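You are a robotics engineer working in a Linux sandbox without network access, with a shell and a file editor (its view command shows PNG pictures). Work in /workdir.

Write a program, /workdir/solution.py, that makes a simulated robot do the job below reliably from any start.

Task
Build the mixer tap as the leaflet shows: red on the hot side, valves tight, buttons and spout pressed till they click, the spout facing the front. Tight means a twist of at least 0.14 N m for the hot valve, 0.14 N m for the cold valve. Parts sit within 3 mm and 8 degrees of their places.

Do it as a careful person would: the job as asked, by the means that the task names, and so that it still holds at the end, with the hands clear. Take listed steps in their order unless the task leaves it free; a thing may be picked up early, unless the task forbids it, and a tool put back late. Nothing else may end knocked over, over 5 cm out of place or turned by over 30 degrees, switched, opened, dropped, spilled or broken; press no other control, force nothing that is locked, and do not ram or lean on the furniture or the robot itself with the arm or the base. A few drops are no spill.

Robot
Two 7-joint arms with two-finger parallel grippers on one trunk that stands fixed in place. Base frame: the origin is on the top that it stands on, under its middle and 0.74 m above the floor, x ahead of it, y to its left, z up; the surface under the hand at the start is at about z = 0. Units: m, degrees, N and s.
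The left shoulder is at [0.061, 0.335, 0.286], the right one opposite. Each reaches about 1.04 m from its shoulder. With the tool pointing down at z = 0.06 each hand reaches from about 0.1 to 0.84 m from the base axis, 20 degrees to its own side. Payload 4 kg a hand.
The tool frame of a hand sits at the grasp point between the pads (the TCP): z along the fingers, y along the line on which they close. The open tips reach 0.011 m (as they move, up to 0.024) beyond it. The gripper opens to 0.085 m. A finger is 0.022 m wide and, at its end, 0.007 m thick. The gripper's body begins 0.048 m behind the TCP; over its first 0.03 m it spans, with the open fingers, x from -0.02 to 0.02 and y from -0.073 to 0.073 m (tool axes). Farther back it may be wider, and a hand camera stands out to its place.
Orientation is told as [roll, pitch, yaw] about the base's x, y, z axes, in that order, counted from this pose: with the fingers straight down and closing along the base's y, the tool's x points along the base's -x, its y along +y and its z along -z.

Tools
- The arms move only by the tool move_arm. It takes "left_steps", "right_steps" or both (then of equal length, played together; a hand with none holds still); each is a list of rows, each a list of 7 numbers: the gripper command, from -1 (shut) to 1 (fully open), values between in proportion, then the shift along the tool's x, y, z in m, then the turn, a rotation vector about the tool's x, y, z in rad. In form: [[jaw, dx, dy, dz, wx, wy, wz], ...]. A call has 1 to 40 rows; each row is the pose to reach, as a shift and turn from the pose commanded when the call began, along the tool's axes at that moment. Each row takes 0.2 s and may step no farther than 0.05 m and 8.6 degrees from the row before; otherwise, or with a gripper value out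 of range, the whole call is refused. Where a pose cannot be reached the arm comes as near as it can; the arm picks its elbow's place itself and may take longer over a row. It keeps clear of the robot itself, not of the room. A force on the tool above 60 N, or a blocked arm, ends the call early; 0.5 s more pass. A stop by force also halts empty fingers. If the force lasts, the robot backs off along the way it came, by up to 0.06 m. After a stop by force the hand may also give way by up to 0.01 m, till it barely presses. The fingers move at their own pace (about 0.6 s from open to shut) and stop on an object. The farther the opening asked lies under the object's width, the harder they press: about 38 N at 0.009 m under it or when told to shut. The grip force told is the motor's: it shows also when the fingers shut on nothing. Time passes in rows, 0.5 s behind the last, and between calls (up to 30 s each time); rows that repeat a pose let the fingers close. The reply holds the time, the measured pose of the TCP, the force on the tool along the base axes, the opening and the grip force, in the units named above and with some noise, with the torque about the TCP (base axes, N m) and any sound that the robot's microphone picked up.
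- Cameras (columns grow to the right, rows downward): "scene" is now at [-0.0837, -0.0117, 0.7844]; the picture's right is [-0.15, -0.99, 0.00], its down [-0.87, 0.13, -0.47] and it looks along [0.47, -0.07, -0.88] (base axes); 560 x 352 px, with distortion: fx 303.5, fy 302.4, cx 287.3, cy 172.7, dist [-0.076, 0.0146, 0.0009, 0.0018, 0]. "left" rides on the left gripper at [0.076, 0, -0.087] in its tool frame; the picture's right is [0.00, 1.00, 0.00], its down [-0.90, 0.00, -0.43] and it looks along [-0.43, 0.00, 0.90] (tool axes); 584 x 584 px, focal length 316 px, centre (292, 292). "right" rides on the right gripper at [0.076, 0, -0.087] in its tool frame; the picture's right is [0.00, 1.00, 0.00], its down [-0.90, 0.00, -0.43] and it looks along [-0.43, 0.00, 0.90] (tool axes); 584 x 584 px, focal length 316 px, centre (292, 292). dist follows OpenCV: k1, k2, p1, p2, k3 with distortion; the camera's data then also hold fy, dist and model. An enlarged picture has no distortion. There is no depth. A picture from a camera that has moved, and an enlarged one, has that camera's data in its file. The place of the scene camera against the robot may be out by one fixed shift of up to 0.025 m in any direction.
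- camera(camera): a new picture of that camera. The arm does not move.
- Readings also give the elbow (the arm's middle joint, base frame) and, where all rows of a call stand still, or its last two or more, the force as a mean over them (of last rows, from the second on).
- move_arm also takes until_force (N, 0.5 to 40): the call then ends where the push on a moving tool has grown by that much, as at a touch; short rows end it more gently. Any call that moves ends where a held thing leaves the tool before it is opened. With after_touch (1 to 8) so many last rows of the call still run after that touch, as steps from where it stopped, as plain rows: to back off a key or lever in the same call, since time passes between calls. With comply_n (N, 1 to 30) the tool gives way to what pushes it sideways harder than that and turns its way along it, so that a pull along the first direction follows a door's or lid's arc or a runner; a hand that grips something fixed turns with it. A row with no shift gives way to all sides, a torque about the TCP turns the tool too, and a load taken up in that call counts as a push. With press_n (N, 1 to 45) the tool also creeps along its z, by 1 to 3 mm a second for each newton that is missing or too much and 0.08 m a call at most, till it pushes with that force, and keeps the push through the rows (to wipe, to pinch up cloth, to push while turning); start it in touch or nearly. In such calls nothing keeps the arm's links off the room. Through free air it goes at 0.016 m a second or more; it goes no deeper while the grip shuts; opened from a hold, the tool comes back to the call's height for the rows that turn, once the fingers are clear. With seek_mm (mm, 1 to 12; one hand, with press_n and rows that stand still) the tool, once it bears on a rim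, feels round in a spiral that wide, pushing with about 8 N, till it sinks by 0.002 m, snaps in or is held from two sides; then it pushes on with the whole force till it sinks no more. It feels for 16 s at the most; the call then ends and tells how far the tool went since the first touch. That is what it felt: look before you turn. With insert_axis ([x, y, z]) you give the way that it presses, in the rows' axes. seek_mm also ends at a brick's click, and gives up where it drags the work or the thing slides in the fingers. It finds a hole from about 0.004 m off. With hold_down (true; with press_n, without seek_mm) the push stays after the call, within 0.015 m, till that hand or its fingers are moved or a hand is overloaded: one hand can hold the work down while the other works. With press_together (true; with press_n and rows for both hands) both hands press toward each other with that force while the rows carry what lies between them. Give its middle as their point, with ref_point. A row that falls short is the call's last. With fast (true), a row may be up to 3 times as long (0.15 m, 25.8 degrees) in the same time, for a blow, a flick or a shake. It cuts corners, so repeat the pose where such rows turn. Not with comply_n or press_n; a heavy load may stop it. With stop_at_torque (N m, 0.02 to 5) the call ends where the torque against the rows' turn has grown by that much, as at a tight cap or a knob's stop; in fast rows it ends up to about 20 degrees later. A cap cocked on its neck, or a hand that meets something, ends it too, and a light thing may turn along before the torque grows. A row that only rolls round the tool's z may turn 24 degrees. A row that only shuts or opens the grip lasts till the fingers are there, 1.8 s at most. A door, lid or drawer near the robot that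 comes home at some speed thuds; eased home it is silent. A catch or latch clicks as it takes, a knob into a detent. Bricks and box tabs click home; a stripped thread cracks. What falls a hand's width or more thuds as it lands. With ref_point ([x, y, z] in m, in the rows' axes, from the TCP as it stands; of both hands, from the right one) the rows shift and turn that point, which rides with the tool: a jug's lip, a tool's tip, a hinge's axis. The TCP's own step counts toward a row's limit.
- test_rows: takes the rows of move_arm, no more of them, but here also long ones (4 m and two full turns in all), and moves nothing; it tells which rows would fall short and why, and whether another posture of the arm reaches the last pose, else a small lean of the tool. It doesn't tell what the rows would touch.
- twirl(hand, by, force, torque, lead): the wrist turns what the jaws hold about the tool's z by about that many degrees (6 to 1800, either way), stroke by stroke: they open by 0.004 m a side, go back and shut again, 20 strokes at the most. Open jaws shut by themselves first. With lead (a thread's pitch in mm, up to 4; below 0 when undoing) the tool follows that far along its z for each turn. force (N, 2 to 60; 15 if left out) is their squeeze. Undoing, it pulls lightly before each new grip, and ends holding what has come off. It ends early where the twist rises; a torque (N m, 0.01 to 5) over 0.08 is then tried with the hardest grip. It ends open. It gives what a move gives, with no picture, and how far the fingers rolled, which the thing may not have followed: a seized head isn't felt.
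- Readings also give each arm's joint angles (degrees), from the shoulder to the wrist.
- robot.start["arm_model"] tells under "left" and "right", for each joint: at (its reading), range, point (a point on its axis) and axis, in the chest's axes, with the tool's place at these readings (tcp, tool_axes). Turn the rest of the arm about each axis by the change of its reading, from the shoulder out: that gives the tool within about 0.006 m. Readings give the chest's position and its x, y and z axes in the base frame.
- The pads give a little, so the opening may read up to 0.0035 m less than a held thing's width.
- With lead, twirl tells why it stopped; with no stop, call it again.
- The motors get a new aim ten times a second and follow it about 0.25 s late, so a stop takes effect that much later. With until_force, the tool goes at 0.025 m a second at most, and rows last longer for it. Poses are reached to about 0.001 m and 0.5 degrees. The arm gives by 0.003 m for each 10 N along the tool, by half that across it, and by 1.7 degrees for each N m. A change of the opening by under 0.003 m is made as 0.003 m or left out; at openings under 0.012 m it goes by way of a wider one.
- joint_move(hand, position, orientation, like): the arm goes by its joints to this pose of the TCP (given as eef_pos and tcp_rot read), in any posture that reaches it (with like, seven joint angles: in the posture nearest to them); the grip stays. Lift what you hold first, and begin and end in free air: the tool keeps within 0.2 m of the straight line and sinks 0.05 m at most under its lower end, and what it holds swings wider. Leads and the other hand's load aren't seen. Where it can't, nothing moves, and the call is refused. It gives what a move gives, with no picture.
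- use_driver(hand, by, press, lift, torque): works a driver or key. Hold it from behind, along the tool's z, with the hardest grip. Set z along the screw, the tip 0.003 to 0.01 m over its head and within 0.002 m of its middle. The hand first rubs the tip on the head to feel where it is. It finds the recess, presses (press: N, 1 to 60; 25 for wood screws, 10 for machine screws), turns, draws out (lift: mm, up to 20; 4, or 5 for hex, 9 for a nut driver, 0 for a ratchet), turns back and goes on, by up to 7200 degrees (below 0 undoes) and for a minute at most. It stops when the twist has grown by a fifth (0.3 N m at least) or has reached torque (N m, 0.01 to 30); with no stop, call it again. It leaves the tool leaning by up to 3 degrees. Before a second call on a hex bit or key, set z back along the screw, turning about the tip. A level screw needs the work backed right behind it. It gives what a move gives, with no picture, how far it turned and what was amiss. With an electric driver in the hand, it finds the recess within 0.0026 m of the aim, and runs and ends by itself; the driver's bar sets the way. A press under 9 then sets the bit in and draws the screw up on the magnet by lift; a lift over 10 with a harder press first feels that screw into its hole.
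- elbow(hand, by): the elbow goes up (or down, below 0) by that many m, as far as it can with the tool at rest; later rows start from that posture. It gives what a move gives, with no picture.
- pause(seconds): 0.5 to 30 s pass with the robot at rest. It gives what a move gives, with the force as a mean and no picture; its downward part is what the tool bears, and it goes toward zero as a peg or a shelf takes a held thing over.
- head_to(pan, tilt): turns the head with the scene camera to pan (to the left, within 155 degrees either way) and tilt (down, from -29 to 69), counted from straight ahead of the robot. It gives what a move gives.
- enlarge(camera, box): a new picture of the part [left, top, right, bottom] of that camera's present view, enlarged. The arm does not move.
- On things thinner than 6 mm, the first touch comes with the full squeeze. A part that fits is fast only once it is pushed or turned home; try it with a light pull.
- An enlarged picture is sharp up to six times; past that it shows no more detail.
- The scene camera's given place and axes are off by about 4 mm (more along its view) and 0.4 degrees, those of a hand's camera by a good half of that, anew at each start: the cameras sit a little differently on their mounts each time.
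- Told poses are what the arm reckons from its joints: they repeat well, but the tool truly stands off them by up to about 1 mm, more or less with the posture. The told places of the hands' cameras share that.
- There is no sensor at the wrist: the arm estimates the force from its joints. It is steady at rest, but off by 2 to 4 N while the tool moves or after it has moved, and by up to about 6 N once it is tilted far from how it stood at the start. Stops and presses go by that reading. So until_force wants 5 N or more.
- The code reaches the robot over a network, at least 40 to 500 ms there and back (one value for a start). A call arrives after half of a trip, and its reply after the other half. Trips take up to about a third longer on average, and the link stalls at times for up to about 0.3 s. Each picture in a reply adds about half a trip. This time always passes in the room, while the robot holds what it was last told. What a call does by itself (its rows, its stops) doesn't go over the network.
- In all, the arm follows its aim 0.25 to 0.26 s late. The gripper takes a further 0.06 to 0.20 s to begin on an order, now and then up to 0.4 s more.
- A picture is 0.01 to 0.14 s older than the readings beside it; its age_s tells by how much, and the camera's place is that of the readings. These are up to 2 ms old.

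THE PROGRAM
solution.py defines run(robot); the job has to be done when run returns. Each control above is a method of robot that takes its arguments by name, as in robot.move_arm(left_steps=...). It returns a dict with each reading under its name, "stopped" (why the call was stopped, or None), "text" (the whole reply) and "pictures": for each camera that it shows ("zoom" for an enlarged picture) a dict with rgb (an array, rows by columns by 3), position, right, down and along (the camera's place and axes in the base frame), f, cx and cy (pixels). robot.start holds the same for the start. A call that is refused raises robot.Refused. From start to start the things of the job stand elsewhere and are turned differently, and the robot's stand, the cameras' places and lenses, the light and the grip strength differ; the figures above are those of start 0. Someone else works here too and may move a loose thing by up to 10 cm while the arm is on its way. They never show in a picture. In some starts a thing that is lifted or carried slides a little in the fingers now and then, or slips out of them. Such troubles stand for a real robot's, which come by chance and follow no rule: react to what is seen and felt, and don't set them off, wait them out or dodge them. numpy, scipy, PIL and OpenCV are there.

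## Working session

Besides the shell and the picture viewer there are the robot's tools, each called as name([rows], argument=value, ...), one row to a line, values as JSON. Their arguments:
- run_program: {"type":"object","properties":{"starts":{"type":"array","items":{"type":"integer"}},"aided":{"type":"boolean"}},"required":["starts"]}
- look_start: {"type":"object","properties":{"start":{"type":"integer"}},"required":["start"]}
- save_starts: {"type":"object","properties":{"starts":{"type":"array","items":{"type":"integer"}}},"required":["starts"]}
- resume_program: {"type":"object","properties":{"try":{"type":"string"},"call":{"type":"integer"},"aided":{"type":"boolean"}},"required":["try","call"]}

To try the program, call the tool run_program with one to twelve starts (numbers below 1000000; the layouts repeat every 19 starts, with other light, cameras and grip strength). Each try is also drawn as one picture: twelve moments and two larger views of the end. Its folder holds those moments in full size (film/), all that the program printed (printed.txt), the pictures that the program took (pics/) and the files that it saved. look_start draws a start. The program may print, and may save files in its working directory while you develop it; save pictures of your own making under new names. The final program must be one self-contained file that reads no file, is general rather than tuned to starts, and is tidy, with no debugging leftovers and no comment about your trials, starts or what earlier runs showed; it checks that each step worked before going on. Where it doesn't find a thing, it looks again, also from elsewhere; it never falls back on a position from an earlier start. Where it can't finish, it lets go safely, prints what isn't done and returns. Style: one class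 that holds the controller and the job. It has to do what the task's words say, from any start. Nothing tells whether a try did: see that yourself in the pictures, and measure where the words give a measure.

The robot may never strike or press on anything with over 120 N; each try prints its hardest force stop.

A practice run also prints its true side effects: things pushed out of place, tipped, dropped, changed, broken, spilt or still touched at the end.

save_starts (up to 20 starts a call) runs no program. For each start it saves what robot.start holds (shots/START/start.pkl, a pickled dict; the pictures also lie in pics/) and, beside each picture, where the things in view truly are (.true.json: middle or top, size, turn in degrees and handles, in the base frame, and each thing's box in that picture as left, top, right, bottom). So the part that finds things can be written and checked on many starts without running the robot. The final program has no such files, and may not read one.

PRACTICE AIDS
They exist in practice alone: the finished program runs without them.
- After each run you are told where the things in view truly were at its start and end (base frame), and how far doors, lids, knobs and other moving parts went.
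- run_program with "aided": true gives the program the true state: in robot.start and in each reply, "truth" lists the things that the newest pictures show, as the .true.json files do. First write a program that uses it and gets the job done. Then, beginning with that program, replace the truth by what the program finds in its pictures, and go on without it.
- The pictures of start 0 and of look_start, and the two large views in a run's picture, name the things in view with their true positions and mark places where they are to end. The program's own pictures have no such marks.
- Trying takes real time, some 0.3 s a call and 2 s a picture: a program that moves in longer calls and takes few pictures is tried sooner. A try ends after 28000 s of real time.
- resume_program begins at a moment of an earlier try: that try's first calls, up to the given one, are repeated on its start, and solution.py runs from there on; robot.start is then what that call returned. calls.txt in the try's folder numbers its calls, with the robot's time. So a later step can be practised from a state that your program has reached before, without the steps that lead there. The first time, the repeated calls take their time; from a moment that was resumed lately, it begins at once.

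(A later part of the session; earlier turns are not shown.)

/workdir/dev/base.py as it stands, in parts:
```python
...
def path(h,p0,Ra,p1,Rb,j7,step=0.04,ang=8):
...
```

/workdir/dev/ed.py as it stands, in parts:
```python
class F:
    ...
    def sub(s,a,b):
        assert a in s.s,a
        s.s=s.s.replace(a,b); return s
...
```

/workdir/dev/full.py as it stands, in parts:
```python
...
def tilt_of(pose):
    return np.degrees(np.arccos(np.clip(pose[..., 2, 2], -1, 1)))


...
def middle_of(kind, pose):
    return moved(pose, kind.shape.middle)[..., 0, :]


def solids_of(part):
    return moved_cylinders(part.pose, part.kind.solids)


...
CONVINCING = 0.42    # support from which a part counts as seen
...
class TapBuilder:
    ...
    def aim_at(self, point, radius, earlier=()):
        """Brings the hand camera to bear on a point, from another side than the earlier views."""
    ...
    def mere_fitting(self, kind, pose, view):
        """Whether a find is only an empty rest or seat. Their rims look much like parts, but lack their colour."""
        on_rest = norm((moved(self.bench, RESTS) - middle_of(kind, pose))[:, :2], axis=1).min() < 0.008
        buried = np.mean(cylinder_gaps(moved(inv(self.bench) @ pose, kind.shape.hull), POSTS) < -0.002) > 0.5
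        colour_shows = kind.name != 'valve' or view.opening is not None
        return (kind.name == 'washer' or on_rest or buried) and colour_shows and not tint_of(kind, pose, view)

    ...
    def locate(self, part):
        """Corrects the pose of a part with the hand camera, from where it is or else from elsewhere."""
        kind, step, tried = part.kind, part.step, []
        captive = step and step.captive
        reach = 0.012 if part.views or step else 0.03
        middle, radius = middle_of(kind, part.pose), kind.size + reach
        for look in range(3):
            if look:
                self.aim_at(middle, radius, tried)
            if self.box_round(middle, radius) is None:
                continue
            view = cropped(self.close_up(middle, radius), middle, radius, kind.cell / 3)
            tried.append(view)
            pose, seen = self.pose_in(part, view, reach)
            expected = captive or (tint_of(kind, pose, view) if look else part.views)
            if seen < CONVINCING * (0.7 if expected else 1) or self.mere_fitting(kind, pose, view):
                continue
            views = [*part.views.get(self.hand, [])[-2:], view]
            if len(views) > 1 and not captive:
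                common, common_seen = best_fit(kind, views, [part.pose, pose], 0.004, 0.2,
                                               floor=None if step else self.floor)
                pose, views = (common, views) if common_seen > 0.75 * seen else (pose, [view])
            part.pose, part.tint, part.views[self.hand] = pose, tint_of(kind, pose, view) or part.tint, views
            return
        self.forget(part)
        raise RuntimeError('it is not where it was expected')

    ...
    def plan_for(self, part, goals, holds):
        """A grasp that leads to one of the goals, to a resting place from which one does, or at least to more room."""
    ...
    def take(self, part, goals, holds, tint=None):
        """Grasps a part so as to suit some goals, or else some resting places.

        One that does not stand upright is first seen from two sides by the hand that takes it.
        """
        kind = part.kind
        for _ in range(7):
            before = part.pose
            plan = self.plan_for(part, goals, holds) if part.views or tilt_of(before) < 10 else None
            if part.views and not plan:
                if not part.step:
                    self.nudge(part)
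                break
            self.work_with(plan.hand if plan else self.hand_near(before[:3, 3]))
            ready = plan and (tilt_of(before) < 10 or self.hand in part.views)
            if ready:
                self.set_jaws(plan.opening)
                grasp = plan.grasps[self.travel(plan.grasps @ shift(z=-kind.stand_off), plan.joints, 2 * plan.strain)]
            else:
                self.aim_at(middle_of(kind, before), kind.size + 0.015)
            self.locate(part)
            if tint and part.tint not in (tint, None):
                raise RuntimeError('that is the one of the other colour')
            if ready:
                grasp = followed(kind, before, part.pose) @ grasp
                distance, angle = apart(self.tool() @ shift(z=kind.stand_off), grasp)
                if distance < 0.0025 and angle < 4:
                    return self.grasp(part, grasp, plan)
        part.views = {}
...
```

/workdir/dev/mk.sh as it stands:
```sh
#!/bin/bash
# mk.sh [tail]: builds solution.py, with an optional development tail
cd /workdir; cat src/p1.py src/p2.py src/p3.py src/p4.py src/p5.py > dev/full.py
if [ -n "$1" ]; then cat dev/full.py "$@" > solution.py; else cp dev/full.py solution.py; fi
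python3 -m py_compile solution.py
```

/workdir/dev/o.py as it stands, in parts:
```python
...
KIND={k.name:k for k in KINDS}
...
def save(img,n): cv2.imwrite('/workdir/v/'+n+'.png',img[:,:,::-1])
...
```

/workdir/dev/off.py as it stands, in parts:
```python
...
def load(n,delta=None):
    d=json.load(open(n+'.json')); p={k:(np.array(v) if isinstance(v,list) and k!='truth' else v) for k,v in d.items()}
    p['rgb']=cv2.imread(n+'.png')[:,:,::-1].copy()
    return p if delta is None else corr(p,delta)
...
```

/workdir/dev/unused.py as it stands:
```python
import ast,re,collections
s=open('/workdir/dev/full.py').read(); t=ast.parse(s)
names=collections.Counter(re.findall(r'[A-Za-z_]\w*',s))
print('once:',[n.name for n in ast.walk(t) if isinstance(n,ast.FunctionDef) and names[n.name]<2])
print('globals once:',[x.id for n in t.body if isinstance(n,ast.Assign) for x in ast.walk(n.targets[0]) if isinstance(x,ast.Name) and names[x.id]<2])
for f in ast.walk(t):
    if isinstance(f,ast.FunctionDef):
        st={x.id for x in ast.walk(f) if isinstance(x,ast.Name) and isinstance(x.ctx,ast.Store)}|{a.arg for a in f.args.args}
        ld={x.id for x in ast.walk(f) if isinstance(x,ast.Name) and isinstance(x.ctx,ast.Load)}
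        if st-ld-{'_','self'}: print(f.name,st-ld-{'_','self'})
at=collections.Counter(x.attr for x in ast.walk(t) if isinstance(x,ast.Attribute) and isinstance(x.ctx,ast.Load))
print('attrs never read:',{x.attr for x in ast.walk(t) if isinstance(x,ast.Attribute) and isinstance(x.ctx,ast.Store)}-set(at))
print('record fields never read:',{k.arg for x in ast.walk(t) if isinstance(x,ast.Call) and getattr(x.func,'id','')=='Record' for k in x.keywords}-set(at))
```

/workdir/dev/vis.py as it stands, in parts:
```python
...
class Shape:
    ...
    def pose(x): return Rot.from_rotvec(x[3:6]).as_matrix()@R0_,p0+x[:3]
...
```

```bash
cd /workdir && sed -n 250,268p src/p5.py; cat dev/log.py; cat dev/lv.py; cat dev/a5.py; cat dev/ed.py
```

```text
    def plan_for(self, part, goals, holds):
        """A grasp that leads to one of the goals, to a resting place from which one does, or at least to more room."""
        plan = self.plan_grasp(part, part.pose, goals, holds)
        if plan or part.step or not part.views:
            return plan
        any_holds = holds + part.kind.rough_grips
        for tilt in part.kind.lays:
            places = self.resting_places(part, tilt)
            if self.plan_grasp(part, part.pose, places, any_holds, True):
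                sequels = [self.plan_grasp(part, self.bench @ place, goals, holds, True) for place in places]
                costs = np.array([sequel.cost if sequel else np.inf for sequel in sequels])
                for bar in costs.min() + np.array([30, 70, np.inf]):
                    plan = self.plan_grasp(part, part.pose, places[costs < bar], any_holds)
                    if plan:
                        return plan
        return self.plan_grasp(part, part.pose, self.resting_places(part, tilt_of(part.pose)), any_holds)

    def take(self, part, goals, holds, tint=None):
        """Grasps a part so as to suit some goals, or else some resting places.


# ======== development logging ========
import pickle, time, json, traceback
np.set_printoptions(precision=1, suppress=True, linewidth=200)
LOG = {'views': [], 'events': [], 'truth': {}}
def _mm(p): return (1000 * np.asarray(p)).round(1)
def _pose(p): return f'{_mm(p[:3,3])} t{tilt_of(p):.1f} h{heading_of(p):.0f}'
_fit, _best_fit = fit, best_fit
LAST = {}
def best_fit(kind, views, guesses, rise, tip, *a, **k):
    pose, seen = _best_fit(kind, views, guesses, rise, tip, *a, **k)
    if rise > 0.001:
        print(f'      look#{len(LOG["views"])-1}x{len(views)} {kind.name} seen {seen:.2f} {_pose(pose)}', DEV.err(kind, pose)); LOG['views'][-1]['found'] = (kind.name, pose, seen)
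    return pose, seen
_captive_fit = captive_fit
def captive_fit(shape, kind, view, *a):
    pose, seen = _captive_fit(shape, kind, view, *a)
    print(f'      look#{len(LOG["views"])-1}c {kind.name} seen {seen:.2f} {_pose(pose)}', DEV.err(kind, pose)); LOG['views'][-1]['found'] = (kind.name, pose, seen)
    return pose, seen
def fit(shape, views, pose, spread, *a):
    r = _fit(shape, views, pose, spread, *a); LAST.setdefault('fits', []).append(r[1][0] if len(r[1]) == 1 else r[1]); return r
class Dev(TapBuilder):
    ncall = 0
    def say(self, *a): print(f'[{self.readings["clock"]:6.1f} c{self.ncall} cpu{time.process_time():.0f}]', *a)
    def err(self, kind, pose):
        T = [t for t in self.readings.get('truth', []) if kind.name in t['name'].split()[-1]]
        if not T: return ''
        m = middle_of(kind, pose); t = min(T, key=lambda t: norm(m - t['centre']))
        return f'| err {_mm(m - t["centre"])} true tilt {t["tilt"]} yaw {t["yaw"]}'
    def call(self, control, **arguments):
        self.ncall += 1
        if self.ncall > CAP: raise SystemError('call cap')
        try: r = super().call(control, **arguments)
        except self.robot.Refused as e:
            self.ncall -= 1; self.say('REFUSED', control, e); raise
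        for line in r['text'].splitlines():
            if line.startswith('heard') or line.startswith('fingers rolled'): self.say('   ', line[:100])
        if r['stopped'] and 'until_force' not in arguments: self.say('    stopped', control, r['stopped'][:90])
        return r
    def enlarged(self, camera, box):
        v = super().enlarged(camera, box)
        LOG['views'].append(dict(name=camera, focal=v.focal, centre=v.centre, camera=v.camera, opening=v.opening, call=self.ncall, bench=self.bench,
                                 tool=self.tool(), truth=self.readings.get('truth'), mount=self.mounts[camera],
                                 held=self.held and (self.held.part.kind.name, self.held.in_hand), who=traceback.extract_stack()[-3].name))
        return v
    def calibrate(self, hand):
        super().calibrate(hand); self.say('calibrated', hand, _pose(self.bench), 'mount', _mm(as_step(self.mounts[hand])), 'drift', _mm(self.drift[hand]), 'hot', self.hot_side)
    def find_bench(self):
        LAST.clear(); r = super().find_bench(); self.say('bench', _pose(r[1]), 'leaflet', _pose(self.leaflet), 'seen', np.round(LAST['fits'][-1], 2).tolist()); return r
    def search(self, view, *bars):
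        n = len(self.parts); LOG['events'].append(('search', len(LOG['views']), self.bench, self.leaflet, [(p.kind.name, p.pose) for p in self.parts]))
        super().search(view, *bars); self.say('search')
        for p in self.parts[n:]:
            e = self.err(p.kind, p.pose)
            if not QUIET: print('     ', p.kind.name, p.tint, _pose(p.pose), e)
    def locate(self, part, *a):
        LOG['events'].append(('locate', len(LOG['views']), part.kind.name, part.pose, bool(part.step)))
        super().locate(part, *a)
    def detour_to(self, goal):
        r = super().detour_to(goal); self.say('detour', r and np.round(r).tolist()); return r
    def grasp(self, part, pose, plan):
        grip = plan.grip; super().grasp(part, pose, plan); self.say('grasped', part.kind.name, self.hand, 'lean', round(180 - tilt_of(grip.tool)), 'cost', grip.cost, 'opening', self.opening(), 'tool', _pose(self.tool() @ DOWN))
    def check_hold(self):
        LAST.clear(); b = self.held.in_hand; n = len(LOG['views']); LOG['events'].append(('hold', n, self.held.part.kind.name, b, self.held.as_taken)); r = super().check_hold(); k = self.held.part.kind
        d = inv(b) @ self.held.in_hand
        for m in LOG['views'][n:]: m['found'] = (k.name, self.tool() @ self.held.in_hand, 0)
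        print(f'      hold#{len(LOG["views"])-1} moved {1000*r:.1f} seen {np.round(LAST["fits"],2).tolist()} d {_mm(middle_of(k,self.held.in_hand)-middle_of(k,b))} tilt {tilt_of(d):.1f} spin {heading_of(d):.1f}', self.err(k, self.tool() @ self.held.in_hand)); return r
    def check_place(self, step):
        LAST.clear(); g = super().check_place(step); print(f'      place#{len(LOG["views"])-1}', np.round(LAST.get('fits', []), 2).tolist(), _mm(g[:2, 3]))
        LOG['views'][-1]['place'] = (step.kind.name, self.bench @ step.axis); return g
    def gap_over(self, goal):
        g = super().gap_over(goal)
        if LAST.get('gap') != g: print(f'      gap {1000*g:.1f}', _mm((self.tool() @ self.held.in_hand - goal)[:2, 3]), self.readings[self.hand + '_ft_force'])
        LAST['gap'] = g; return g
    def feel(self, goal, force=TOUCH):
        r = super().feel(goal, force)
        print('        feel', 'TOUCH' if r else '', _mm((self.tool() - goal)[:3, 3]), round(apart(self.tool(), goal)[1], 1))
        return r
    def play(self, steps, *w, **o):
        a = self.tool(); r = super().play(steps, *w, **o)
        if 'press_n' in o or 'stop_at_torque' in o: self.say('    ', {k: v for k, v in o.items() if k != 'insert_axis'}, 'went', _mm((self.tool() - a)[:3, 3]), round(apart(a, self.tool())[1], 1), self.readings[self.hand + '_moment'])
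        return r
    def install(self, step):
        self.say('==', step.title); self.dump('step'); super().install(step)
        o = inv(self.bench @ step.place) @ shift(z=step.kind.travel) @ step.part.pose; self.say('   done', step.title, _pose(o))
    def set_down(self):
        self.say('set_down', len(self.held.goals), 'tilt', round(tilt_of(self.held.goals[0]))); super().set_down()
    def recover(self, *a, **k):
        self.dump('state'); super().recover(*a, **k)
    def work_through(self, steps):
        self.steps = steps; return super().work_through(steps)
    def dump(self, name):
        class P(pickle.Pickler):
            def persistent_id(s, o):
                if isinstance(o, Record) and hasattr(o, 'rests'): return o.name
                if isinstance(o, Record) and hasattr(o, 'rgb'): return 'view'
                if o is STANDING_SPOUT: return 'STANDING_SPOUT'
                if o is CAPPED_HANDLE: return 'CAPPED_HANDLE'
        d = {k: v for k, v in self.__dict__.items() if k not in ('robot', 'lenses', 'get_bearings')}; d['readings'] = {k: v for k, v in self.readings.items() if k != 'pictures'}
        with open(f'{name}{self.ncall}.pkl', 'wb') as h: P(h).dump(d)
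        if name == 'state': self.say('dump', traceback.format_exc().count('File'), ' < '.join(l.split(' in ')[-1] for l in traceback.format_exc().splitlines()[::-1] if 'File' in l))
    def job(self):
        if not RESUME: return self.build()
        KIND = {k.name: k for k in KINDS}
        class U(pickle.Unpickler):
            def persistent_load(s, p): return KIND.get(p) or globals().get(p)
        d = U(open('/workdir/runs/%s/step%d.pkl' % RESUME, 'rb')).load(); d['readings'].update(self.readings); self.__dict__.update(d)
        self.lenses = pickle.load(open('/workdir/runs/%s/lenses.pkl' % RESUME[0], 'rb'))
        for p in self.parts: p.views = {}; p.failures = 0
        for st, new in zip(self.steps, make_steps(self.hot_side)): st.place, st.goals = new.place, new.goals; st.captive = getattr(st, 'captive', new.captive)
        self.resumed()
    def resumed(self):
        global make_steps
        self.get_bearings = lambda: None; steps = self.steps; make_steps = lambda side: steps; self.build()
RESUME = None
CAP = 1400
QUIET = True
class Tee:
    def __init__(self, out): self.out, self.lines, self.line = out, [], ''
    def flush(self): pass
    def write(self, text):
        self.lines.append(text); self.line += text
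        if self.line.endswith('\n'):
            if self.line[0] not in '[ ' or self.line.endswith('] end\n'): self.out.write(self.line)
            self.line = ''
def run(robot):
    global DEV
    import sys; sys.stdout = Tee(sys.stdout)
    if RESUME: robot.start.setdefault('pictures', {})
    DEV = Dev(robot)
    try: DEV.job()
    except SystemError as e: print(e)
    finally:
        pickle.dump(DEV.lenses, open('lenses.pkl', 'wb')); DEV.say('end'); open('log.txt', 'w').write(''.join(sys.stdout.lines)); sys.stdout = sys.stdout.out; pickle.dump(LOG, open('log.pkl', 'wb'))
# replays the first look of each locate on a loose part that does not stand upright (and a few that do)
import sys; A=sys.argv[1:]
exec(open('/workdir/dev/o.py').read())
class R: start=pickle.load(open('/workdir/shots/0/start.pkl','rb'))
b=TapBuilder(R); N=bad=0; E=[]; t0=time.time()
for d in sorted(sum((glob.glob('/workdir/runs/'+g) for g in A[0].split(',')),[]))[int(A[1])::2]:
    n=d.split('/')[-1]; r=Run(n); last=None
    for e in r.log['events']:
        if e[0]!='locate' or e[4]: continue
        i,k=e[1],KIND[e[2]]
        if i>=len(r.V) or r.V[i]['who']!='locate' or not r.V[i]['truth']: continue
        m=r.V[i]; mid=middle_of(k,e[3]); T=[t for t in m['truth'] if k.name==t['name'].split()[-1]]
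        if not T: continue
        t=min(T,key=lambda t:norm(mid-t['centre']))
        if norm(mid-t['centre'])>0.03 or k.name=='spout' or (t['tilt']<5 and i%3): continue
        b.bench=m['bench']; p=make_part(k,e[3]); v=cropped(r.view(i),mid,k.size+0.03,k.cell/3)
        pose,seen=b.pose_in(p,v,0.03); err=middle_of(k,pose)-t['centre']; dt=abs(tilt_of(pose)-t['tilt'])
        if k.name=='washer': dt=min(dt,abs(180-tilt_of(pose)-t['tilt']))
        N+=1
        if dt>12 or norm(err)>0.005 or seen<CONVINCING: bad+=1; print(n,i,k.name,'true',t['tilt'],'got %.0f seen %.2f'%(tilt_of(pose),seen),(1000*err).round(1),flush=True)
        else: E.append([k.name,t['tilt']>5,*(1000*abs(err)),dt])
print('N',N,'bad',bad,'time',round((time.time()-t0)/N,2))
for k in KIND:
    for o in (False,True):
        X=np.array([e[2:] for e in E if e[0]==k and e[1]==o])
        if len(X): print('  ',k,o,len(X),X.mean(0),X.max(0))
exec(open('/workdir/dev/o.py').read())
R=Run(sys.argv[1]); ims=[]
for i in map(int,sys.argv[2:]):
    v=R.view(i); m=R.V[i]; s=480/v.rgb.shape[1]
    im=cv2.resize(v.rgb,None,fx=s,fy=s)
    if 'found' in m: im=draw(v,KIND[m['found'][0]].shape,m['found'][1],im,(0,255,0),s)
    if m['held']: im=draw(v,KIND[m['held'][0]].shape,m['tool']@m['held'][1],im,(255,255,0),s)
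    cv2.putText(im,str(i),(5,20),0,0.7,(255,0,0),2); ims.append(cv2.resize(im,(480,480)) if im.shape[0]!=480 else im)
while len(ims)%3: ims.append(0*ims[0])
save(np.vstack([np.hstack(ims[k:k+3]) for k in range(0,len(ims),3)]),'a')
class F:
    def __init__(s,p): s.p='/workdir/'+p; s.s=open(s.p).read()
    def sub(s,a,b):
        assert a in s.s,a
        s.s=s.s.replace(a,b); return s
    def cut(s,a,b,new):
        i=s.s.index(a); j=s.s.index(b,i) if b else len(s.s); s.s=s.s[:i]+new+s.s[j:]; return s
    def save(s): open(s.p,'w').write(s.s)
```

```bash
cd /workdir/dev && cat > e1.py <<'EOF'
from ed import F
f=F('src/p5.py')
f.sub('''        One that does not stand upright is first seen from two sides by the hand that takes it.
        """
        kind = part.kind
        for _ in range(7):
            before = part.pose
            plan = self.plan_for(part, goals, holds) if part.views or tilt_of(before) < 10 else None
            if part.views and not plan:
''','''        One that does not stand upright, or that seems to allow no grasp, is first seen from two sides.
        """
        kind, baffled = part.kind, 0
        for _ in range(8):
            before = part.pose
            plan = self.plan_for(part, goals, holds) if part.views or tilt_of(before) < 10 else None
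            baffled += bool(part.views and not plan)
            if baffled > 1:
''')
f.sub('''                self.aim_at(middle_of(kind, before), kind.size + 0.015)
''','''                self.aim_at(middle_of(kind, before), kind.size + 0.015, part.views.get(self.hand, ()))
''')
f.sub('''        kind, step, tried = part.kind, part.step, []
''','''        kind, step, tried, glimpses = part.kind, part.step, [], []
''')
f.sub('''            if seen < CONVINCING * (0.7 if expected else 1) or self.mere_fitting(kind, pose, view):
                continue
''','''            repeated = tilt_of(pose) > 10 and any(alike(kind, pose, glimpse) for glimpse in glimpses)
            if seen < CONVINCING * (0.7 if expected else 0.8 if repeated else 1) or self.mere_fitting(kind, pose, view):
                glimpses.append(pose)
                continue
''')
f.save()
f=F('src/p3.py')
f.sub('''def solids_of(part):''','''def alike(kind, pose, other):
    """Whether two poses of a part have about the same middle and the same axis."""
    return norm(middle_of(kind, pose) - middle_of(kind, other)) < 0.004 and pose[:3, 2] @ other[:3, 2] > 0.98


def solids_of(part):''')
f.save()
EOF
python3 e1.py && cd .. && dev/mk.sh && awk 'length>120' dev/full.py; python3 dev/unused.py
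cat > dev/c1.py <<'EOF'
# which logged looks the "repeated" rule would accept, and whether they are true
exec(open('/workdir/dev/o.py').read())
for d in sorted(glob.glob('/workdir/runs/02[0-9]_*')+glob.glob('/workdir/runs/01[5-9]_*')):
    if not os.path.exists(d+'/log.pkl'): continue
    n=d.split('/')[-1]
    try: L=pickle.load(open(d+'/log.pkl','rb'))
    except Exception as e: continue
    V=L['views']; ev=[e for e in L['events'] if e[0]=='locate']
    for e,nx in zip(ev,ev[1:]+[(0,len(V))]):
        G=[]
        for i in range(e[1],min(nx[1],e[1]+3)):
            m=V[i]
            if m['who']!='locate' or 'found' not in m: break
            nm,p,s=m['found']; k=KIND[nm]
            if 0.336<=s<0.42 and tilt_of(p)>10 and any(alike(k,p,g) for g in G):
                T=[t for t in (m['truth'] or []) if nm==t['name'].split()[-1]]
                t=min(T,key=lambda t:norm(middle_of(k,p)-t['centre'])) if T else None
                print(n,i,nm,round(s,2),round(tilt_of(p)),t and ((1000*(middle_of(k,p)-t['centre'])).round(1),t['tilt']))
            G.append(p)
EOF
head -20 dev/o.py; OPENBLAS_NUM_THREADS=1 python3 -c "
import os
exec(open('dev/c1.py').read())"
```

```text
once: ['__init__']
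globals once: []
attrs never read: set()
record fields never read: {None}
# offline helpers
import sys, pickle, glob, json, time, os
sys.path.insert(0,'/workdir'); sys.path.insert(0,'/workdir/dev')
exec(''.join(open(f'/workdir/src/p{i}.py').read() for i in (1,2,3,4,5)))
from mont import mont
from tr import things as true_things
np.set_printoptions(precision=2, suppress=True, linewidth=200)
KIND={k.name:k for k in KINDS}
class Run:
    def __init__(s,d):
        s.d=d if d.startswith('/') else '/workdir/runs/'+d; s.log=pickle.load(open(s.d+'/log.pkl','rb')); s.files=sorted(glob.glob(s.d+'/pics/*_zoom.png'),key=lambda n:int(n.split('/')[-1].split('_')[0]))[-len(s.log['views']):]
        s.start=int(s.d.split('start')[-1]); s.V=s.log['views']; assert len(s.files)==len(s.V),(len(s.files),len(s.V))
    def view(s,i):
        m=s.V[i]; return make_view(cv2.imread(s.files[i])[:,:,::-1].copy(),m['focal'],m['centre'],m['camera'],m['opening'])
    def searches(s): return [e for e in s.log['events'] if e[0]=='search']
    def mosaic(s,k=0):
        e=s.searches()[k]; i=e[1]; j=i
        while s.V[j-1]['name']=='scene' and s.V[j-1]['who']!='overview' and s.V[j-1]['focal']>500: j-=1
        return stitched([s.view(n) for n in range(j,i)]) if j<i else s.view(i-1)
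    def builder(s,k=0):
025_start190 88 handle 0.38 45 (array([-1. , -2. ,  1.1]), 44)
```

```bash
cd /workdir && cp -r src src_bak24 && dev/mk.sh dev/log.py
```

```text
(no output)
```

run_program(starts=[202,203,204,205,206,207,208,1001,1004,1007,1010,1013], aided=true)

```text
start 202: the program ran to its end; ended at 883 s after 431 calls; force stops 0; side effects: none; picture: runs/026_start202/film.png
truly, at the start (base frame, m): fibre washer middle [0.24, 0.125, 0.023], turned -90.0 degrees; valve cover middle [0.283, 0.209, 0.036], turned -176.0 degrees; cross handle middle [0.395, 0.267, 0.021], turned 45.0 degrees; fibre washer middle [0.24, -0.245, 0.023], turned -90.0 degrees; valve cover middle [0.174, -0.311, 0.03], turned -25.0 degrees; cross handle middle [0.42, -0.389, 0.021], turned -94.0 degrees; spout ring middle [0.446, -0.234, 0.019], turned -175.0 degrees; hot valve middle [0.315, 0.125, 0.046], turned -90.0 degrees; hot button middle [0.398, 0.18, 0.018], turned 100.0 degrees; cold valve middle [0.315, -0.245, 0.046], turned -90.0 degrees; cold button middle [0.405, -0.32, 0.018], turned -90.0 degrees; spout middle [0.4, -0.013, 0.03], turned 20.0 degrees; tap leaflet middle [0.6, -0.044, 0.133], turned -91.0 degrees; tap parts board middle [0.325, -0.06, 0.014], turned -90.0 degrees; tap body middle [0.265, -0.06, 0.045], turned -90.0 degrees
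truly, at the end (base frame, m): fibre washer middle [0.265, 0.016, 0.068], turned -75.0 degrees; valve cover middle [0.265, 0.016, 0.072], turned 154.0 degrees; cross handle middle [0.265, 0.017, 0.104], turned 0.0 degrees; fibre washer middle [0.265, -0.136, 0.068], turned -59.0 degrees; valve cover middle [0.264, -0.136, 0.072], turned -38.0 degrees; cross handle middle [0.265, -0.136, 0.104], turned 0.0 degrees; spout ring middle [0.265, -0.06, 0.055], turned -146.0 degrees; hot valve middle [0.265, 0.016, 0.088], turned -90.0 degrees; hot button middle [0.265, 0.016, 0.12], turned 70.0 degrees; cold valve middle [0.264, -0.136, 0.088], turned -90.0 degrees; cold button middle [0.264, -0.136, 0.12], turned -75.0 degrees; spout middle [0.221, -0.061, 0.151], turned -89.0 degrees
spout: the fingers met something
The tap is built.
[ 882.5 c431 cpu47] end

start 203: the program ran to its end; ended at 883 s after 418 calls; force stops 0; side effects: none; picture: runs/026_start203/film.png
truly, at the start (base frame, m): fibre washer middle [0.29, 0.225, 0.023], turned -90.0 degrees; valve cover middle [0.295, 0.315, 0.036], turned -90.0 degrees; cross handle middle [0.35, 0.392, 0.015], turned -86.0 degrees; fibre washer middle [0.29, -0.145, 0.023], turned -90.0 degrees; valve cover middle [0.223, -0.229, 0.03], turned 5.0 degrees; cross handle middle [0.382, -0.251, 0.022], turned -70.0 degrees; spout ring middle [0.457, -0.055, 0.019], turned -4.0 degrees; hot valve middle [0.365, 0.225, 0.046], turned -90.0 degrees; hot button middle [0.455, 0.3, 0.018], turned -90.0 degrees; cold valve middle [0.365, -0.145, 0.046], turned -90.0 degrees; cold button middle [0.455, -0.22, 0.018], turned -90.0 degrees; spout middle [0.45, 0.087, 0.03], turned 20.0 degrees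; tap body middle [0.315, 0.04, 0.045], turned -90.0 degrees; tap parts board middle [0.375, 0.04, 0.014], turned -90.0 degrees; tap leaflet middle [0.641, 0.01, 0.133], turned -90.0 degrees
truly, at the end (base frame, m): fibre washer middle [0.315, 0.116, 0.068], turned -105.0 degrees; valve cover middle [0.315, 0.116, 0.072], turned -91.0 degrees; cross handle middle [0.315, 0.116, 0.104], turned 180.0 degrees; fibre washer middle [0.315, -0.036, 0.068], turned -91.0 degrees; valve cover middle [0.315, -0.037, 0.072], turned -40.0 degrees; cross handle middle [0.315, -0.037, 0.104], turned 1.0 degrees; spout ring middle [0.315, 0.041, 0.055], turned 26.0 degrees; hot valve middle [0.315, 0.116, 0.088], turned -150.0 degrees; hot button middle [0.315, 0.116, 0.12], turned -120.0 degrees; cold valve middle [0.315, -0.036, 0.088], turned -90.0 degrees; cold button middle [0.315, -0.036, 0.12], turned -76.0 degrees; spout middle [0.272, 0.04, 0.151], turned -90.0 degrees
cold button: it is not where it was expected
The tap is built.
[ 883.1 c418 cpu48] end

start 204: the program ran to its end; ended at 905 s after 467 calls; force stops 0; side effects: none; picture: runs/026_start204/film.png
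truly, at the start (base frame, m): fibre washer middle [0.29, 0.225, 0.023], turned -90.0 degrees; valve cover middle [0.323, 0.367, 0.036], turned -134.0 degrees; cross handle middle [0.457, 0.389, 0.016], turned -31.0 degrees; fibre washer middle [0.29, -0.145, 0.023], turned -90.0 degrees; valve cover middle [0.201, -0.197, 0.024], turned -20.0 degrees; cross handle middle [0.386, -0.273, 0.021], turned 80.0 degrees; spout ring middle [0.429, -0.1, 0.019], turned -123.0 degrees; hot valve middle [0.365, 0.225, 0.046], turned -90.0 degrees; hot button middle [0.451, 0.276, 0.018], turned -138.0 degrees; cold valve middle [0.365, -0.145, 0.046], turned -90.0 degrees; cold button middle [0.469, -0.211, 0.018], turned 4.0 degrees; spout middle [0.45, 0.087, 0.03], turned 20.0 degrees; tap leaflet middle [0.622, 0.052, 0.133], turned -89.0 degrees; tap body middle [0.315, 0.04, 0.045], turned -90.0 degrees; tap parts board middle [0.375, 0.04, 0.014], turned -90.0 degrees
truly, at the end (base frame, m): fibre washer middle [0.315, 0.116, 0.068], turned -75.0 degrees; valve cover middle [0.315, 0.115, 0.072], turned 152.0 degrees; cross handle middle [0.316, 0.115, 0.104], turned -89.0 degrees; fibre washer middle [0.316, -0.036, 0.068], turned -90.0 degrees; valve cover middle [0.316, -0.037, 0.072], turned -80.0 degrees; cross handle middle [0.316, -0.036, 0.104], turned 90.0 degrees; spout ring middle [0.316, 0.04, 0.055], turned -108.0 degrees; hot valve middle [0.315, 0.116, 0.088], turned -149.0 degrees; hot button middle [0.315, 0.116, 0.12], turned -166.0 degrees; cold valve middle [0.315, -0.036, 0.088], turned -90.0 degrees; cold button middle [0.315, -0.036, 0.12], turned 19.0 degrees; spout middle [0.272, 0.04, 0.151], turned -90.0 degrees
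cold handle: the fingers did not close on it
cold handle: it is not where it was expected
The tap is built.
[ 905.2 c467 cpu65] end

start 205: the program ran to its end; ended at 899 s after 464 calls; force stops 0; side effects: none; picture: runs/026_start205/film.png
truly, at the start (base frame, m): fibre washer middle [0.29, 0.275, 0.023], turned -90.0 degrees; valve cover middle [0.295, 0.365, 0.036], turned -90.0 degrees; cross handle middle [0.516, 0.394, 0.016], turned -95.0 degrees; fibre washer middle [0.29, -0.095, 0.023], turned -90.0 degrees; valve cover middle [0.249, -0.249, 0.031], turned -165.0 degrees; cross handle middle [0.429, -0.235, 0.021], turned -122.0 degrees; spout ring middle [0.471, -0.077, 0.019], turned -130.0 degrees; hot valve middle [0.365, 0.275, 0.046], turned -90.0 degrees; hot button middle [0.455, 0.35, 0.018], turned -90.0 degrees; cold valve middle [0.365, -0.095, 0.046], turned -90.0 degrees; cold button middle [0.438, -0.137, 0.018], turned -89.0 degrees; spout middle [0.45, 0.137, 0.03], turned 20.0 degrees; tap parts board middle [0.375, 0.09, 0.014], turned -90.0 degrees; tap leaflet middle [0.646, 0.002, 0.133], turned -88.0 degrees; tap body middle [0.315, 0.09, 0.045], turned -90.0 degrees
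truly, at the end (base frame, m): valve cover middle [0.315, 0.166, 0.072], turned -90.0 degrees; cross handle middle [0.315, 0.166, 0.104], turned -90.0 degrees; valve cover middle [0.314, 0.014, 0.072], turned -70.0 degrees; cross handle middle [0.314, 0.014, 0.104], turned -90.0 degrees; spout ring middle [0.315, 0.09, 0.055], turned -100.0 degrees; hot valve middle [0.315, 0.166, 0.088], turned -150.0 degrees; hot button middle [0.315, 0.166, 0.12], turned -120.0 degrees; cold button middle [0.315, 0.014, 0.12], turned -74.0 degrees; spout middle [0.272, 0.089, 0.151], turned -89.0 degrees; tap body middle [0.315, 0.09, 0.045], turned -90.0 degrees; tap parts board middle [0.375, 0.09, 0.014], turned -90.0 degrees
cold cover: it is not where it was expected
The tap is built.
[ 899.2 c464 cpu64] end

start 206: the program ran to its end; ended at 1066 s after 452 calls; force stops 0; side effects: none; picture: runs/026_start206/film.png
truly, at the start (base frame, m): fibre washer middle [0.24, 0.175, 0.023], turned -90.0 degrees; valve cover middle [0.512, 0.307, 0.023], turned -96.0 degrees; cross handle middle [0.312, 0.292, 0.021], turned -45.0 degrees; fibre washer middle [0.24, -0.195, 0.023], turned -90.0 degrees; valve cover middle [0.142, -0.298, 0.023], turned -83.0 degrees; cross handle middle [0.325, -0.285, 0.021], turned -70.0 degrees; spout ring middle [0.352, -0.133, 0.019], turned 180.0 degrees; hot valve middle [0.315, 0.175, 0.046], turned -90.0 degrees; hot button middle [0.405, 0.25, 0.018], turned -90.0 degrees; cold valve middle [0.315, -0.195, 0.046], turned -90.0 degrees; cold button middle [0.405, -0.27, 0.018], turned -90.0 degrees; spout middle [0.4, 0.037, 0.03], turned 20.0 degrees; tap leaflet middle [0.585, -0.058, 0.133], turned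 -93.0 degrees; tap parts board middle [0.325, -0.01, 0.014], turned -90.0 degrees; tap body middle [0.265, -0.01, 0.045], turned -90.0 degrees
truly, at the end (base frame, m): fibre washer middle [0.265, 0.065, 0.068], turned -104.0 degrees; valve cover middle [0.264, 0.066, 0.072], turned 113.0 degrees; cross handle middle [0.264, 0.065, 0.104], turned -91.0 degrees; fibre washer middle [0.264, -0.086, 0.068], turned -90.0 degrees; valve cover middle [0.264, -0.087, 0.072], turned 58.0 degrees; cross handle middle [0.264, -0.086, 0.104], turned 0.0 degrees; spout ring middle [0.264, -0.01, 0.055], turned -165.0 degrees; hot valve middle [0.265, 0.066, 0.088], turned -90.0 degrees; hot button middle [0.265, 0.066, 0.12], turned -150.0 degrees; cold valve middle [0.265, -0.086, 0.088], turned -30.0 degrees; cold button middle [0.265, -0.086, 0.12], turned -45.0 degrees; spout middle [0.221, -0.01, 0.151], turned -90.0 degrees
The tap is built.
[1065.3 c445 cpu72] end

start 207: the program ran to its end; ended at 810 s after 418 calls; force stops 0; side effects: none; picture: runs/026_start207/film.png
truly, at the start (base frame, m): fibre washer middle [0.29, 0.225, 0.023], turned -90.0 degrees; valve cover middle [0.493, 0.392, 0.03], turned 141.0 degrees; cross handle middle [0.311, 0.354, 0.021], turned 150.0 degrees; fibre washer middle [0.29, -0.145, 0.023], turned -90.0 degrees; valve cover middle [0.199, -0.165, 0.024], turned -20.0 degrees; cross handle middle [0.379, -0.312, 0.015], turned -73.0 degrees; spout ring middle [0.472, -0.151, 0.019], turned 8.0 degrees; hot valve middle [0.365, 0.225, 0.046], turned -90.0 degrees; hot button middle [0.442, 0.268, 0.018], turned -106.0 degrees; cold valve middle [0.365, -0.145, 0.046], turned -90.0 degrees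; cold button middle [0.435, -0.221, 0.018], turned 82.0 degrees; spout middle [0.45, 0.087, 0.03], turned 20.0 degrees; tap leaflet middle [0.628, 0.092, 0.133], turned -87.0 degrees; tap body middle [0.315, 0.04, 0.045], turned -90.0 degrees; tap parts board middle [0.375, 0.04, 0.014], turned -90.0 degrees
truly, at the end (base frame, m): fibre washer middle [0.316, 0.116, 0.068], turned -90.0 degrees; valve cover middle [0.315, -0.037, 0.072], turned 81.0 degrees; cross handle middle [0.315, 0.117, 0.104], turned 90.0 degrees; fibre washer middle [0.314, -0.036, 0.068], turned -75.0 degrees; valve cover middle [0.315, 0.116, 0.072], turned -92.0 degrees; cross handle middle [0.315, -0.036, 0.104], turned 1.0 degrees; spout ring middle [0.315, 0.041, 0.055], turned 53.0 degrees; hot valve middle [0.315, 0.116, 0.088], turned -150.0 degrees; hot button middle [0.315, 0.116, 0.12], turned -151.0 degrees; cold valve middle [0.315, -0.036, 0.088], turned -88.0 degrees; cold button middle [0.315, -0.036, 0.12], turned 127.0 degrees; spout middle [0.272, 0.04, 0.151], turned -90.0 degrees
The tap is built.
[ 809.9 c418 cpu43] end

start 208: the program ran to its end; ended at 809 s after 413 calls; force stops 0; side effects: none; picture: runs/026_start208/film.png
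truly, at the start (base frame, m): fibre washer middle [0.24, 0.175, 0.023], turned -90.0 degrees; valve cover middle [0.321, 0.299, 0.036], turned 25.0 degrees; cross handle middle [0.423, 0.314, 0.021], turned 70.0 degrees; fibre washer middle [0.24, -0.195, 0.023], turned -90.0 degrees; valve cover middle [0.237, -0.369, 0.03], turned 23.0 degrees; cross handle middle [0.385, -0.36, 0.016], turned 8.0 degrees; spout ring middle [0.421, -0.141, 0.019], turned 100.0 degrees; hot valve middle [0.315, 0.175, 0.046], turned -90.0 degrees; hot button middle [0.405, 0.25, 0.018], turned -90.0 degrees; cold valve middle [0.315, -0.195, 0.046], turned -90.0 degrees; cold button middle [0.405, -0.27, 0.018], turned -90.0 degrees; spout middle [0.4, 0.037, 0.03], turned 20.0 degrees; tap leaflet middle [0.591, -0.096, 0.133], turned -87.0 degrees; tap parts board middle [0.325, -0.01, 0.014], turned -90.0 degrees; tap body middle [0.265, -0.01, 0.045], turned -90.0 degrees
truly, at the end (base frame, m): fibre washer middle [0.265, 0.066, 0.068], turned -91.0 degrees; valve cover middle [0.265, 0.066, 0.072], turned 25.0 degrees; cross handle middle [0.265, 0.066, 0.104], turned 0.0 degrees; fibre washer middle [0.264, -0.085, 0.068], turned -75.0 degrees; valve cover middle [0.265, -0.085, 0.072], turned 86.0 degrees; cross handle middle [0.265, -0.085, 0.104], turned 179.0 degrees; spout ring middle [0.266, -0.01, 0.055], turned 143.0 degrees; hot valve middle [0.265, 0.066, 0.088], turned -146.0 degrees; hot button middle [0.265, 0.066, 0.12], turned -135.0 degrees; cold valve middle [0.265, -0.086, 0.088], turned -30.0 degrees; cold button middle [0.265, -0.086, 0.12], turned -30.0 degrees; spout middle [0.222, -0.01, 0.151], turned -90.0 degrees; tap leaflet middle [0.591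, -0.096, 0.133], turned -87.0 degrees
The tap is built.
[ 809.1 c413 cpu50] end

start 1001: the program ran to its end; ended at 916 s after 403 calls; force stops 0; side effects: none; picture: runs/026_start1001/film.png
truly, at the start (base frame, m): fibre washer middle [0.29, 0.225, 0.023], turned -90.0 degrees; valve cover middle [0.295, 0.315, 0.036], turned -90.0 degrees; cross handle middle [0.35, 0.392, 0.015], turned -86.0 degrees; fibre washer middle [0.29, -0.145, 0.023], turned -90.0 degrees; valve cover middle [0.223, -0.229, 0.03], turned 5.0 degrees; cross handle middle [0.382, -0.251, 0.022], turned -70.0 degrees; spout ring middle [0.457, -0.055, 0.019], turned -4.0 degrees; hot valve middle [0.365, 0.225, 0.046], turned -90.0 degrees; hot button middle [0.455, 0.3, 0.018], turned -90.0 degrees; cold valve middle [0.365, -0.145, 0.046], turned -90.0 degrees; cold button middle [0.455, -0.22, 0.018], turned -90.0 degrees; spout middle [0.45, 0.087, 0.03], turned 20.0 degrees; tap body middle [0.315, 0.04, 0.045], turned -90.0 degrees; tap parts board middle [0.375, 0.04, 0.014], turned -90.0 degrees; tap leaflet middle [0.641, 0.01, 0.133], turned -90.0 degrees
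truly, at the end (base frame, m): fibre washer middle [0.314, 0.115, 0.068], turned -120.0 degrees; valve cover middle [0.315, 0.116, 0.072], turned -91.0 degrees; cross handle middle [0.315, 0.117, 0.104], turned -180.0 degrees; fibre washer middle [0.315, -0.036, 0.068], turned -90.0 degrees; valve cover middle [0.315, -0.037, 0.072], turned 66.0 degrees; cross handle middle [0.315, -0.037, 0.104], turned 0.0 degrees; spout ring middle [0.315, 0.039, 0.055], turned 11.0 degrees; hot valve middle [0.315, 0.116, 0.088], turned -151.0 degrees; hot button middle [0.315, 0.116, 0.12], turned -120.0 degrees; cold valve middle [0.315, -0.036, 0.088], turned -90.0 degrees; cold button middle [0.315, -0.036, 0.12], turned -45.0 degrees; spout middle [0.272, 0.039, 0.151], turned -89.0 degrees
The tap is built.
[ 916.1 c403 cpu45] end

start 1004: the program ran to its end; ended at 1065 s after 472 calls; force stops 0; side effects: none; picture: runs/026_start1004/film.png
truly, at the start (base frame, m): fibre washer middle [0.24, 0.175, 0.023], turned -90.0 degrees; valve cover middle [0.512, 0.307, 0.023], turned -96.0 degrees; cross handle middle [0.312, 0.292, 0.021], turned -45.0 degrees; fibre washer middle [0.24, -0.195, 0.023], turned -90.0 degrees; valve cover middle [0.142, -0.298, 0.023], turned -83.0 degrees; cross handle middle [0.325, -0.285, 0.021], turned -70.0 degrees; spout ring middle [0.352, -0.133, 0.019], turned 180.0 degrees; hot valve middle [0.315, 0.175, 0.046], turned -90.0 degrees; hot button middle [0.405, 0.25, 0.018], turned -90.0 degrees; cold valve middle [0.315, -0.195, 0.046], turned -90.0 degrees; cold button middle [0.405, -0.27, 0.018], turned -90.0 degrees; spout middle [0.4, 0.037, 0.03], turned 20.0 degrees; tap leaflet middle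 [0.585, -0.058, 0.133], turned -93.0 degrees; tap parts board middle [0.325, -0.01, 0.014], turned -90.0 degrees; tap body middle [0.265, -0.01, 0.045], turned -90.0 degrees
truly, at the end (base frame, m): valve cover middle [0.266, 0.066, 0.072], turned 114.0 degrees; cross handle middle [0.266, 0.066, 0.104], turned -90.0 degrees; valve cover middle [0.265, -0.085, 0.072], turned 68.0 degrees; cross handle middle [0.264, -0.086, 0.104], turned -1.0 degrees; spout ring middle [0.265, -0.009, 0.055], turned -151.0 degrees; hot button middle [0.265, 0.066, 0.12], turned -149.0 degrees; cold button middle [0.265, -0.086, 0.12], turned -75.0 degrees; spout middle [0.222, -0.011, 0.151], turned -89.0 degrees
The tap is built.
[1065.1 c465 cpu78] end

start 1007: the program ran to its end; ended at 968 s after 466 calls; force stops 0; side effects: none; picture: runs/026_start1007/film.png
truly, at the start (base frame, m): fibre washer middle [0.24, 0.175, 0.023], turned -90.0 degrees; valve cover middle [0.336, 0.346, 0.031], turned -148.0 degrees; cross handle middle [0.454, 0.337, 0.016], turned -164.0 degrees; fibre washer middle [0.24, -0.195, 0.023], turned -90.0 degrees; valve cover middle [0.222, -0.347, 0.036], turned 136.0 degrees; cross handle middle [0.309, -0.346, 0.021], turned -36.0 degrees; spout ring middle [0.434, -0.128, 0.019], turned -75.0 degrees; hot valve middle [0.315, 0.175, 0.046], turned -90.0 degrees; hot button middle [0.405, 0.219, 0.018], turned 5.0 degrees; cold valve middle [0.315, -0.195, 0.046], turned -90.0 degrees; cold button middle [0.405, -0.27, 0.018], turned -90.0 degrees; spout middle [0.4, 0.037, 0.03], turned 20.0 degrees; tap leaflet middle [0.6, -0.028, 0.133], turned -90.0 degrees; tap parts board middle [0.325, -0.01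, 0.014], turned -90.0 degrees; tap body middle [0.265, -0.01, 0.045], turned -90.0 degrees
truly, at the end (base frame, m): fibre washer middle [0.265, 0.066, 0.068], turned -105.0 degrees; valve cover middle [0.266, 0.066, 0.072], turned 59.0 degrees; cross handle middle [0.266, 0.066, 0.104], turned 180.0 degrees; fibre washer middle [0.265, -0.085, 0.068], turned -60.0 degrees; valve cover middle [0.265, -0.085, 0.072], turned -164.0 degrees; cross handle middle [0.265, -0.085, 0.104], turned 0.0 degrees; spout ring middle [0.264, -0.01, 0.055], turned -60.0 degrees; hot valve middle [0.265, 0.066, 0.088], turned -84.0 degrees; hot button middle [0.265, 0.066, 0.12], turned -40.0 degrees; cold valve middle [0.265, -0.086, 0.088], turned -30.0 degrees; cold button middle [0.265, -0.086, 0.12], turned -15.0 degrees; spout middle [0.222, -0.011, 0.151], turned -88.0 degrees
hot valve: it slipped out of the fingers
cold handle: it is not where it was expected
The tap is built.
[ 968.0 c466 cpu72] end

start 1010: the program ran to its end; ended at 870 s after 405 calls; force stops 0; side effects: none; picture: runs/026_start1010/film.png
truly, at the start (base frame, m): fibre washer middle [0.29, 0.275, 0.023], turned -90.0 degrees; valve cover middle [0.295, 0.365, 0.036], turned -90.0 degrees; cross handle middle [0.436, 0.421, 0.021], turned 170.0 degrees; fibre washer middle [0.29, -0.095, 0.023], turned -90.0 degrees; valve cover middle [0.228, -0.22, 0.03], turned 55.0 degrees; cross handle middle [0.326, -0.221, 0.021], turned 49.0 degrees; spout ring middle [0.478, -0.025, 0.019], turned -32.0 degrees; hot valve middle [0.365, 0.275, 0.046], turned -90.0 degrees; hot button middle [0.443, 0.323, 0.018], turned -90.0 degrees; cold valve middle [0.365, -0.095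, 0.046], turned -90.0 degrees; cold button middle [0.442, -0.133, 0.018], turned 39.0 degrees; spout middle [0.45, 0.137, 0.03], turned 20.0 degrees; tap body middle [0.315, 0.09, 0.045], turned -90.0 degrees; tap leaflet middle [0.628, 0.094, 0.133], turned -91.0 degrees; tap parts board middle [0.375, 0.09, 0.014], turned -90.0 degrees
truly, at the end (base frame, m): fibre washer middle [0.316, 0.165, 0.068], turned -90.0 degrees; valve cover middle [0.316, 0.166, 0.072], turned -90.0 degrees; cross handle middle [0.315, 0.165, 0.104], turned 91.0 degrees; fibre washer middle [0.315, 0.014, 0.068], turned -105.0 degrees; valve cover middle [0.315, 0.013, 0.072], turned -8.0 degrees; cross handle middle [0.314, 0.014, 0.104], turned 91.0 degrees; spout ring middle [0.315, 0.091, 0.055], turned -17.0 degrees; hot valve middle [0.315, 0.166, 0.088], turned -150.0 degrees; hot button middle [0.315, 0.166, 0.12], turned -90.0 degrees; cold valve middle [0.315, 0.014, 0.088], turned -90.0 degrees; cold button middle [0.315, 0.014, 0.12], turned 68.0 degrees; spout middle [0.272, 0.09, 0.151], turned -90.0 degrees; tap body middle [0.315, 0.09, 0.045], turned -90.0 degrees; tap parts board middle [0.375, 0.09, 0.014], turned -90.0 degrees
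The tap is built.
[ 869.5 c405 cpu44] end

start 1013: the program ran to its end; ended at 991 s after 435 calls; force stops 0; side effects: none; picture: runs/026_start1013/film.png
truly, at the start (base frame, m): fibre washer middle [0.29, 0.225, 0.023], turned -90.0 degrees; valve cover middle [0.295, 0.315, 0.036], turned -90.0 degrees; cross handle middle [0.375, 0.315, 0.021], turned -110.0 degrees; fibre washer middle [0.29, -0.145, 0.023], turned -90.0 degrees; valve cover middle [0.251, -0.322, 0.029], turned 96.0 degrees; cross handle middle [0.4, -0.28, 0.021], turned 137.0 degrees; spout ring middle [0.477, -0.058, 0.019], turned 142.0 degrees; hot valve middle [0.365, 0.225, 0.046], turned -90.0 degrees; hot button middle [0.463, 0.266, 0.018], turned -35.0 degrees; cold valve middle [0.365, -0.145, 0.046], turned -90.0 degrees; cold button middle [0.446, -0.199, 0.018], turned -146.0 degrees; spout middle [0.45, 0.087, 0.03], turned 20.0 degrees; tap leaflet middle [0.628, 0.036, 0.133], turned -91.0 degrees; tap body middle [0.315, 0.04, 0.045], turned -90.0 degrees; tap parts board middle [0.375, 0.04, 0.014], turned -90.0 degrees
truly, at the end (base frame, m): fibre washer middle [0.315, 0.115, 0.068], turned -90.0 degrees; valve cover middle [0.315, 0.116, 0.072], turned -90.0 degrees; cross handle middle [0.314, 0.116, 0.104], turned 180.0 degrees; fibre washer middle [0.316, -0.036, 0.068], turned -90.0 degrees; valve cover middle [0.315, -0.036, 0.072], turned 150.0 degrees; cross handle middle [0.316, -0.036, 0.104], turned 179.0 degrees; spout ring middle [0.315, 0.041, 0.055], turned 158.0 degrees; hot valve middle [0.315, 0.116, 0.088], turned -150.0 degrees; hot button middle [0.315, 0.116, 0.12], turned -65.0 degrees; cold valve middle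 [0.315, -0.036, 0.088], turned -90.0 degrees; cold button middle [0.315, -0.036, 0.12], turned -117.0 degrees; spout middle [0.272, 0.041, 0.151], turned -91.0 degrees
cold cover: it slipped out of the fingers
The tap is built.
[ 990.8 c435 cpu54] end
```

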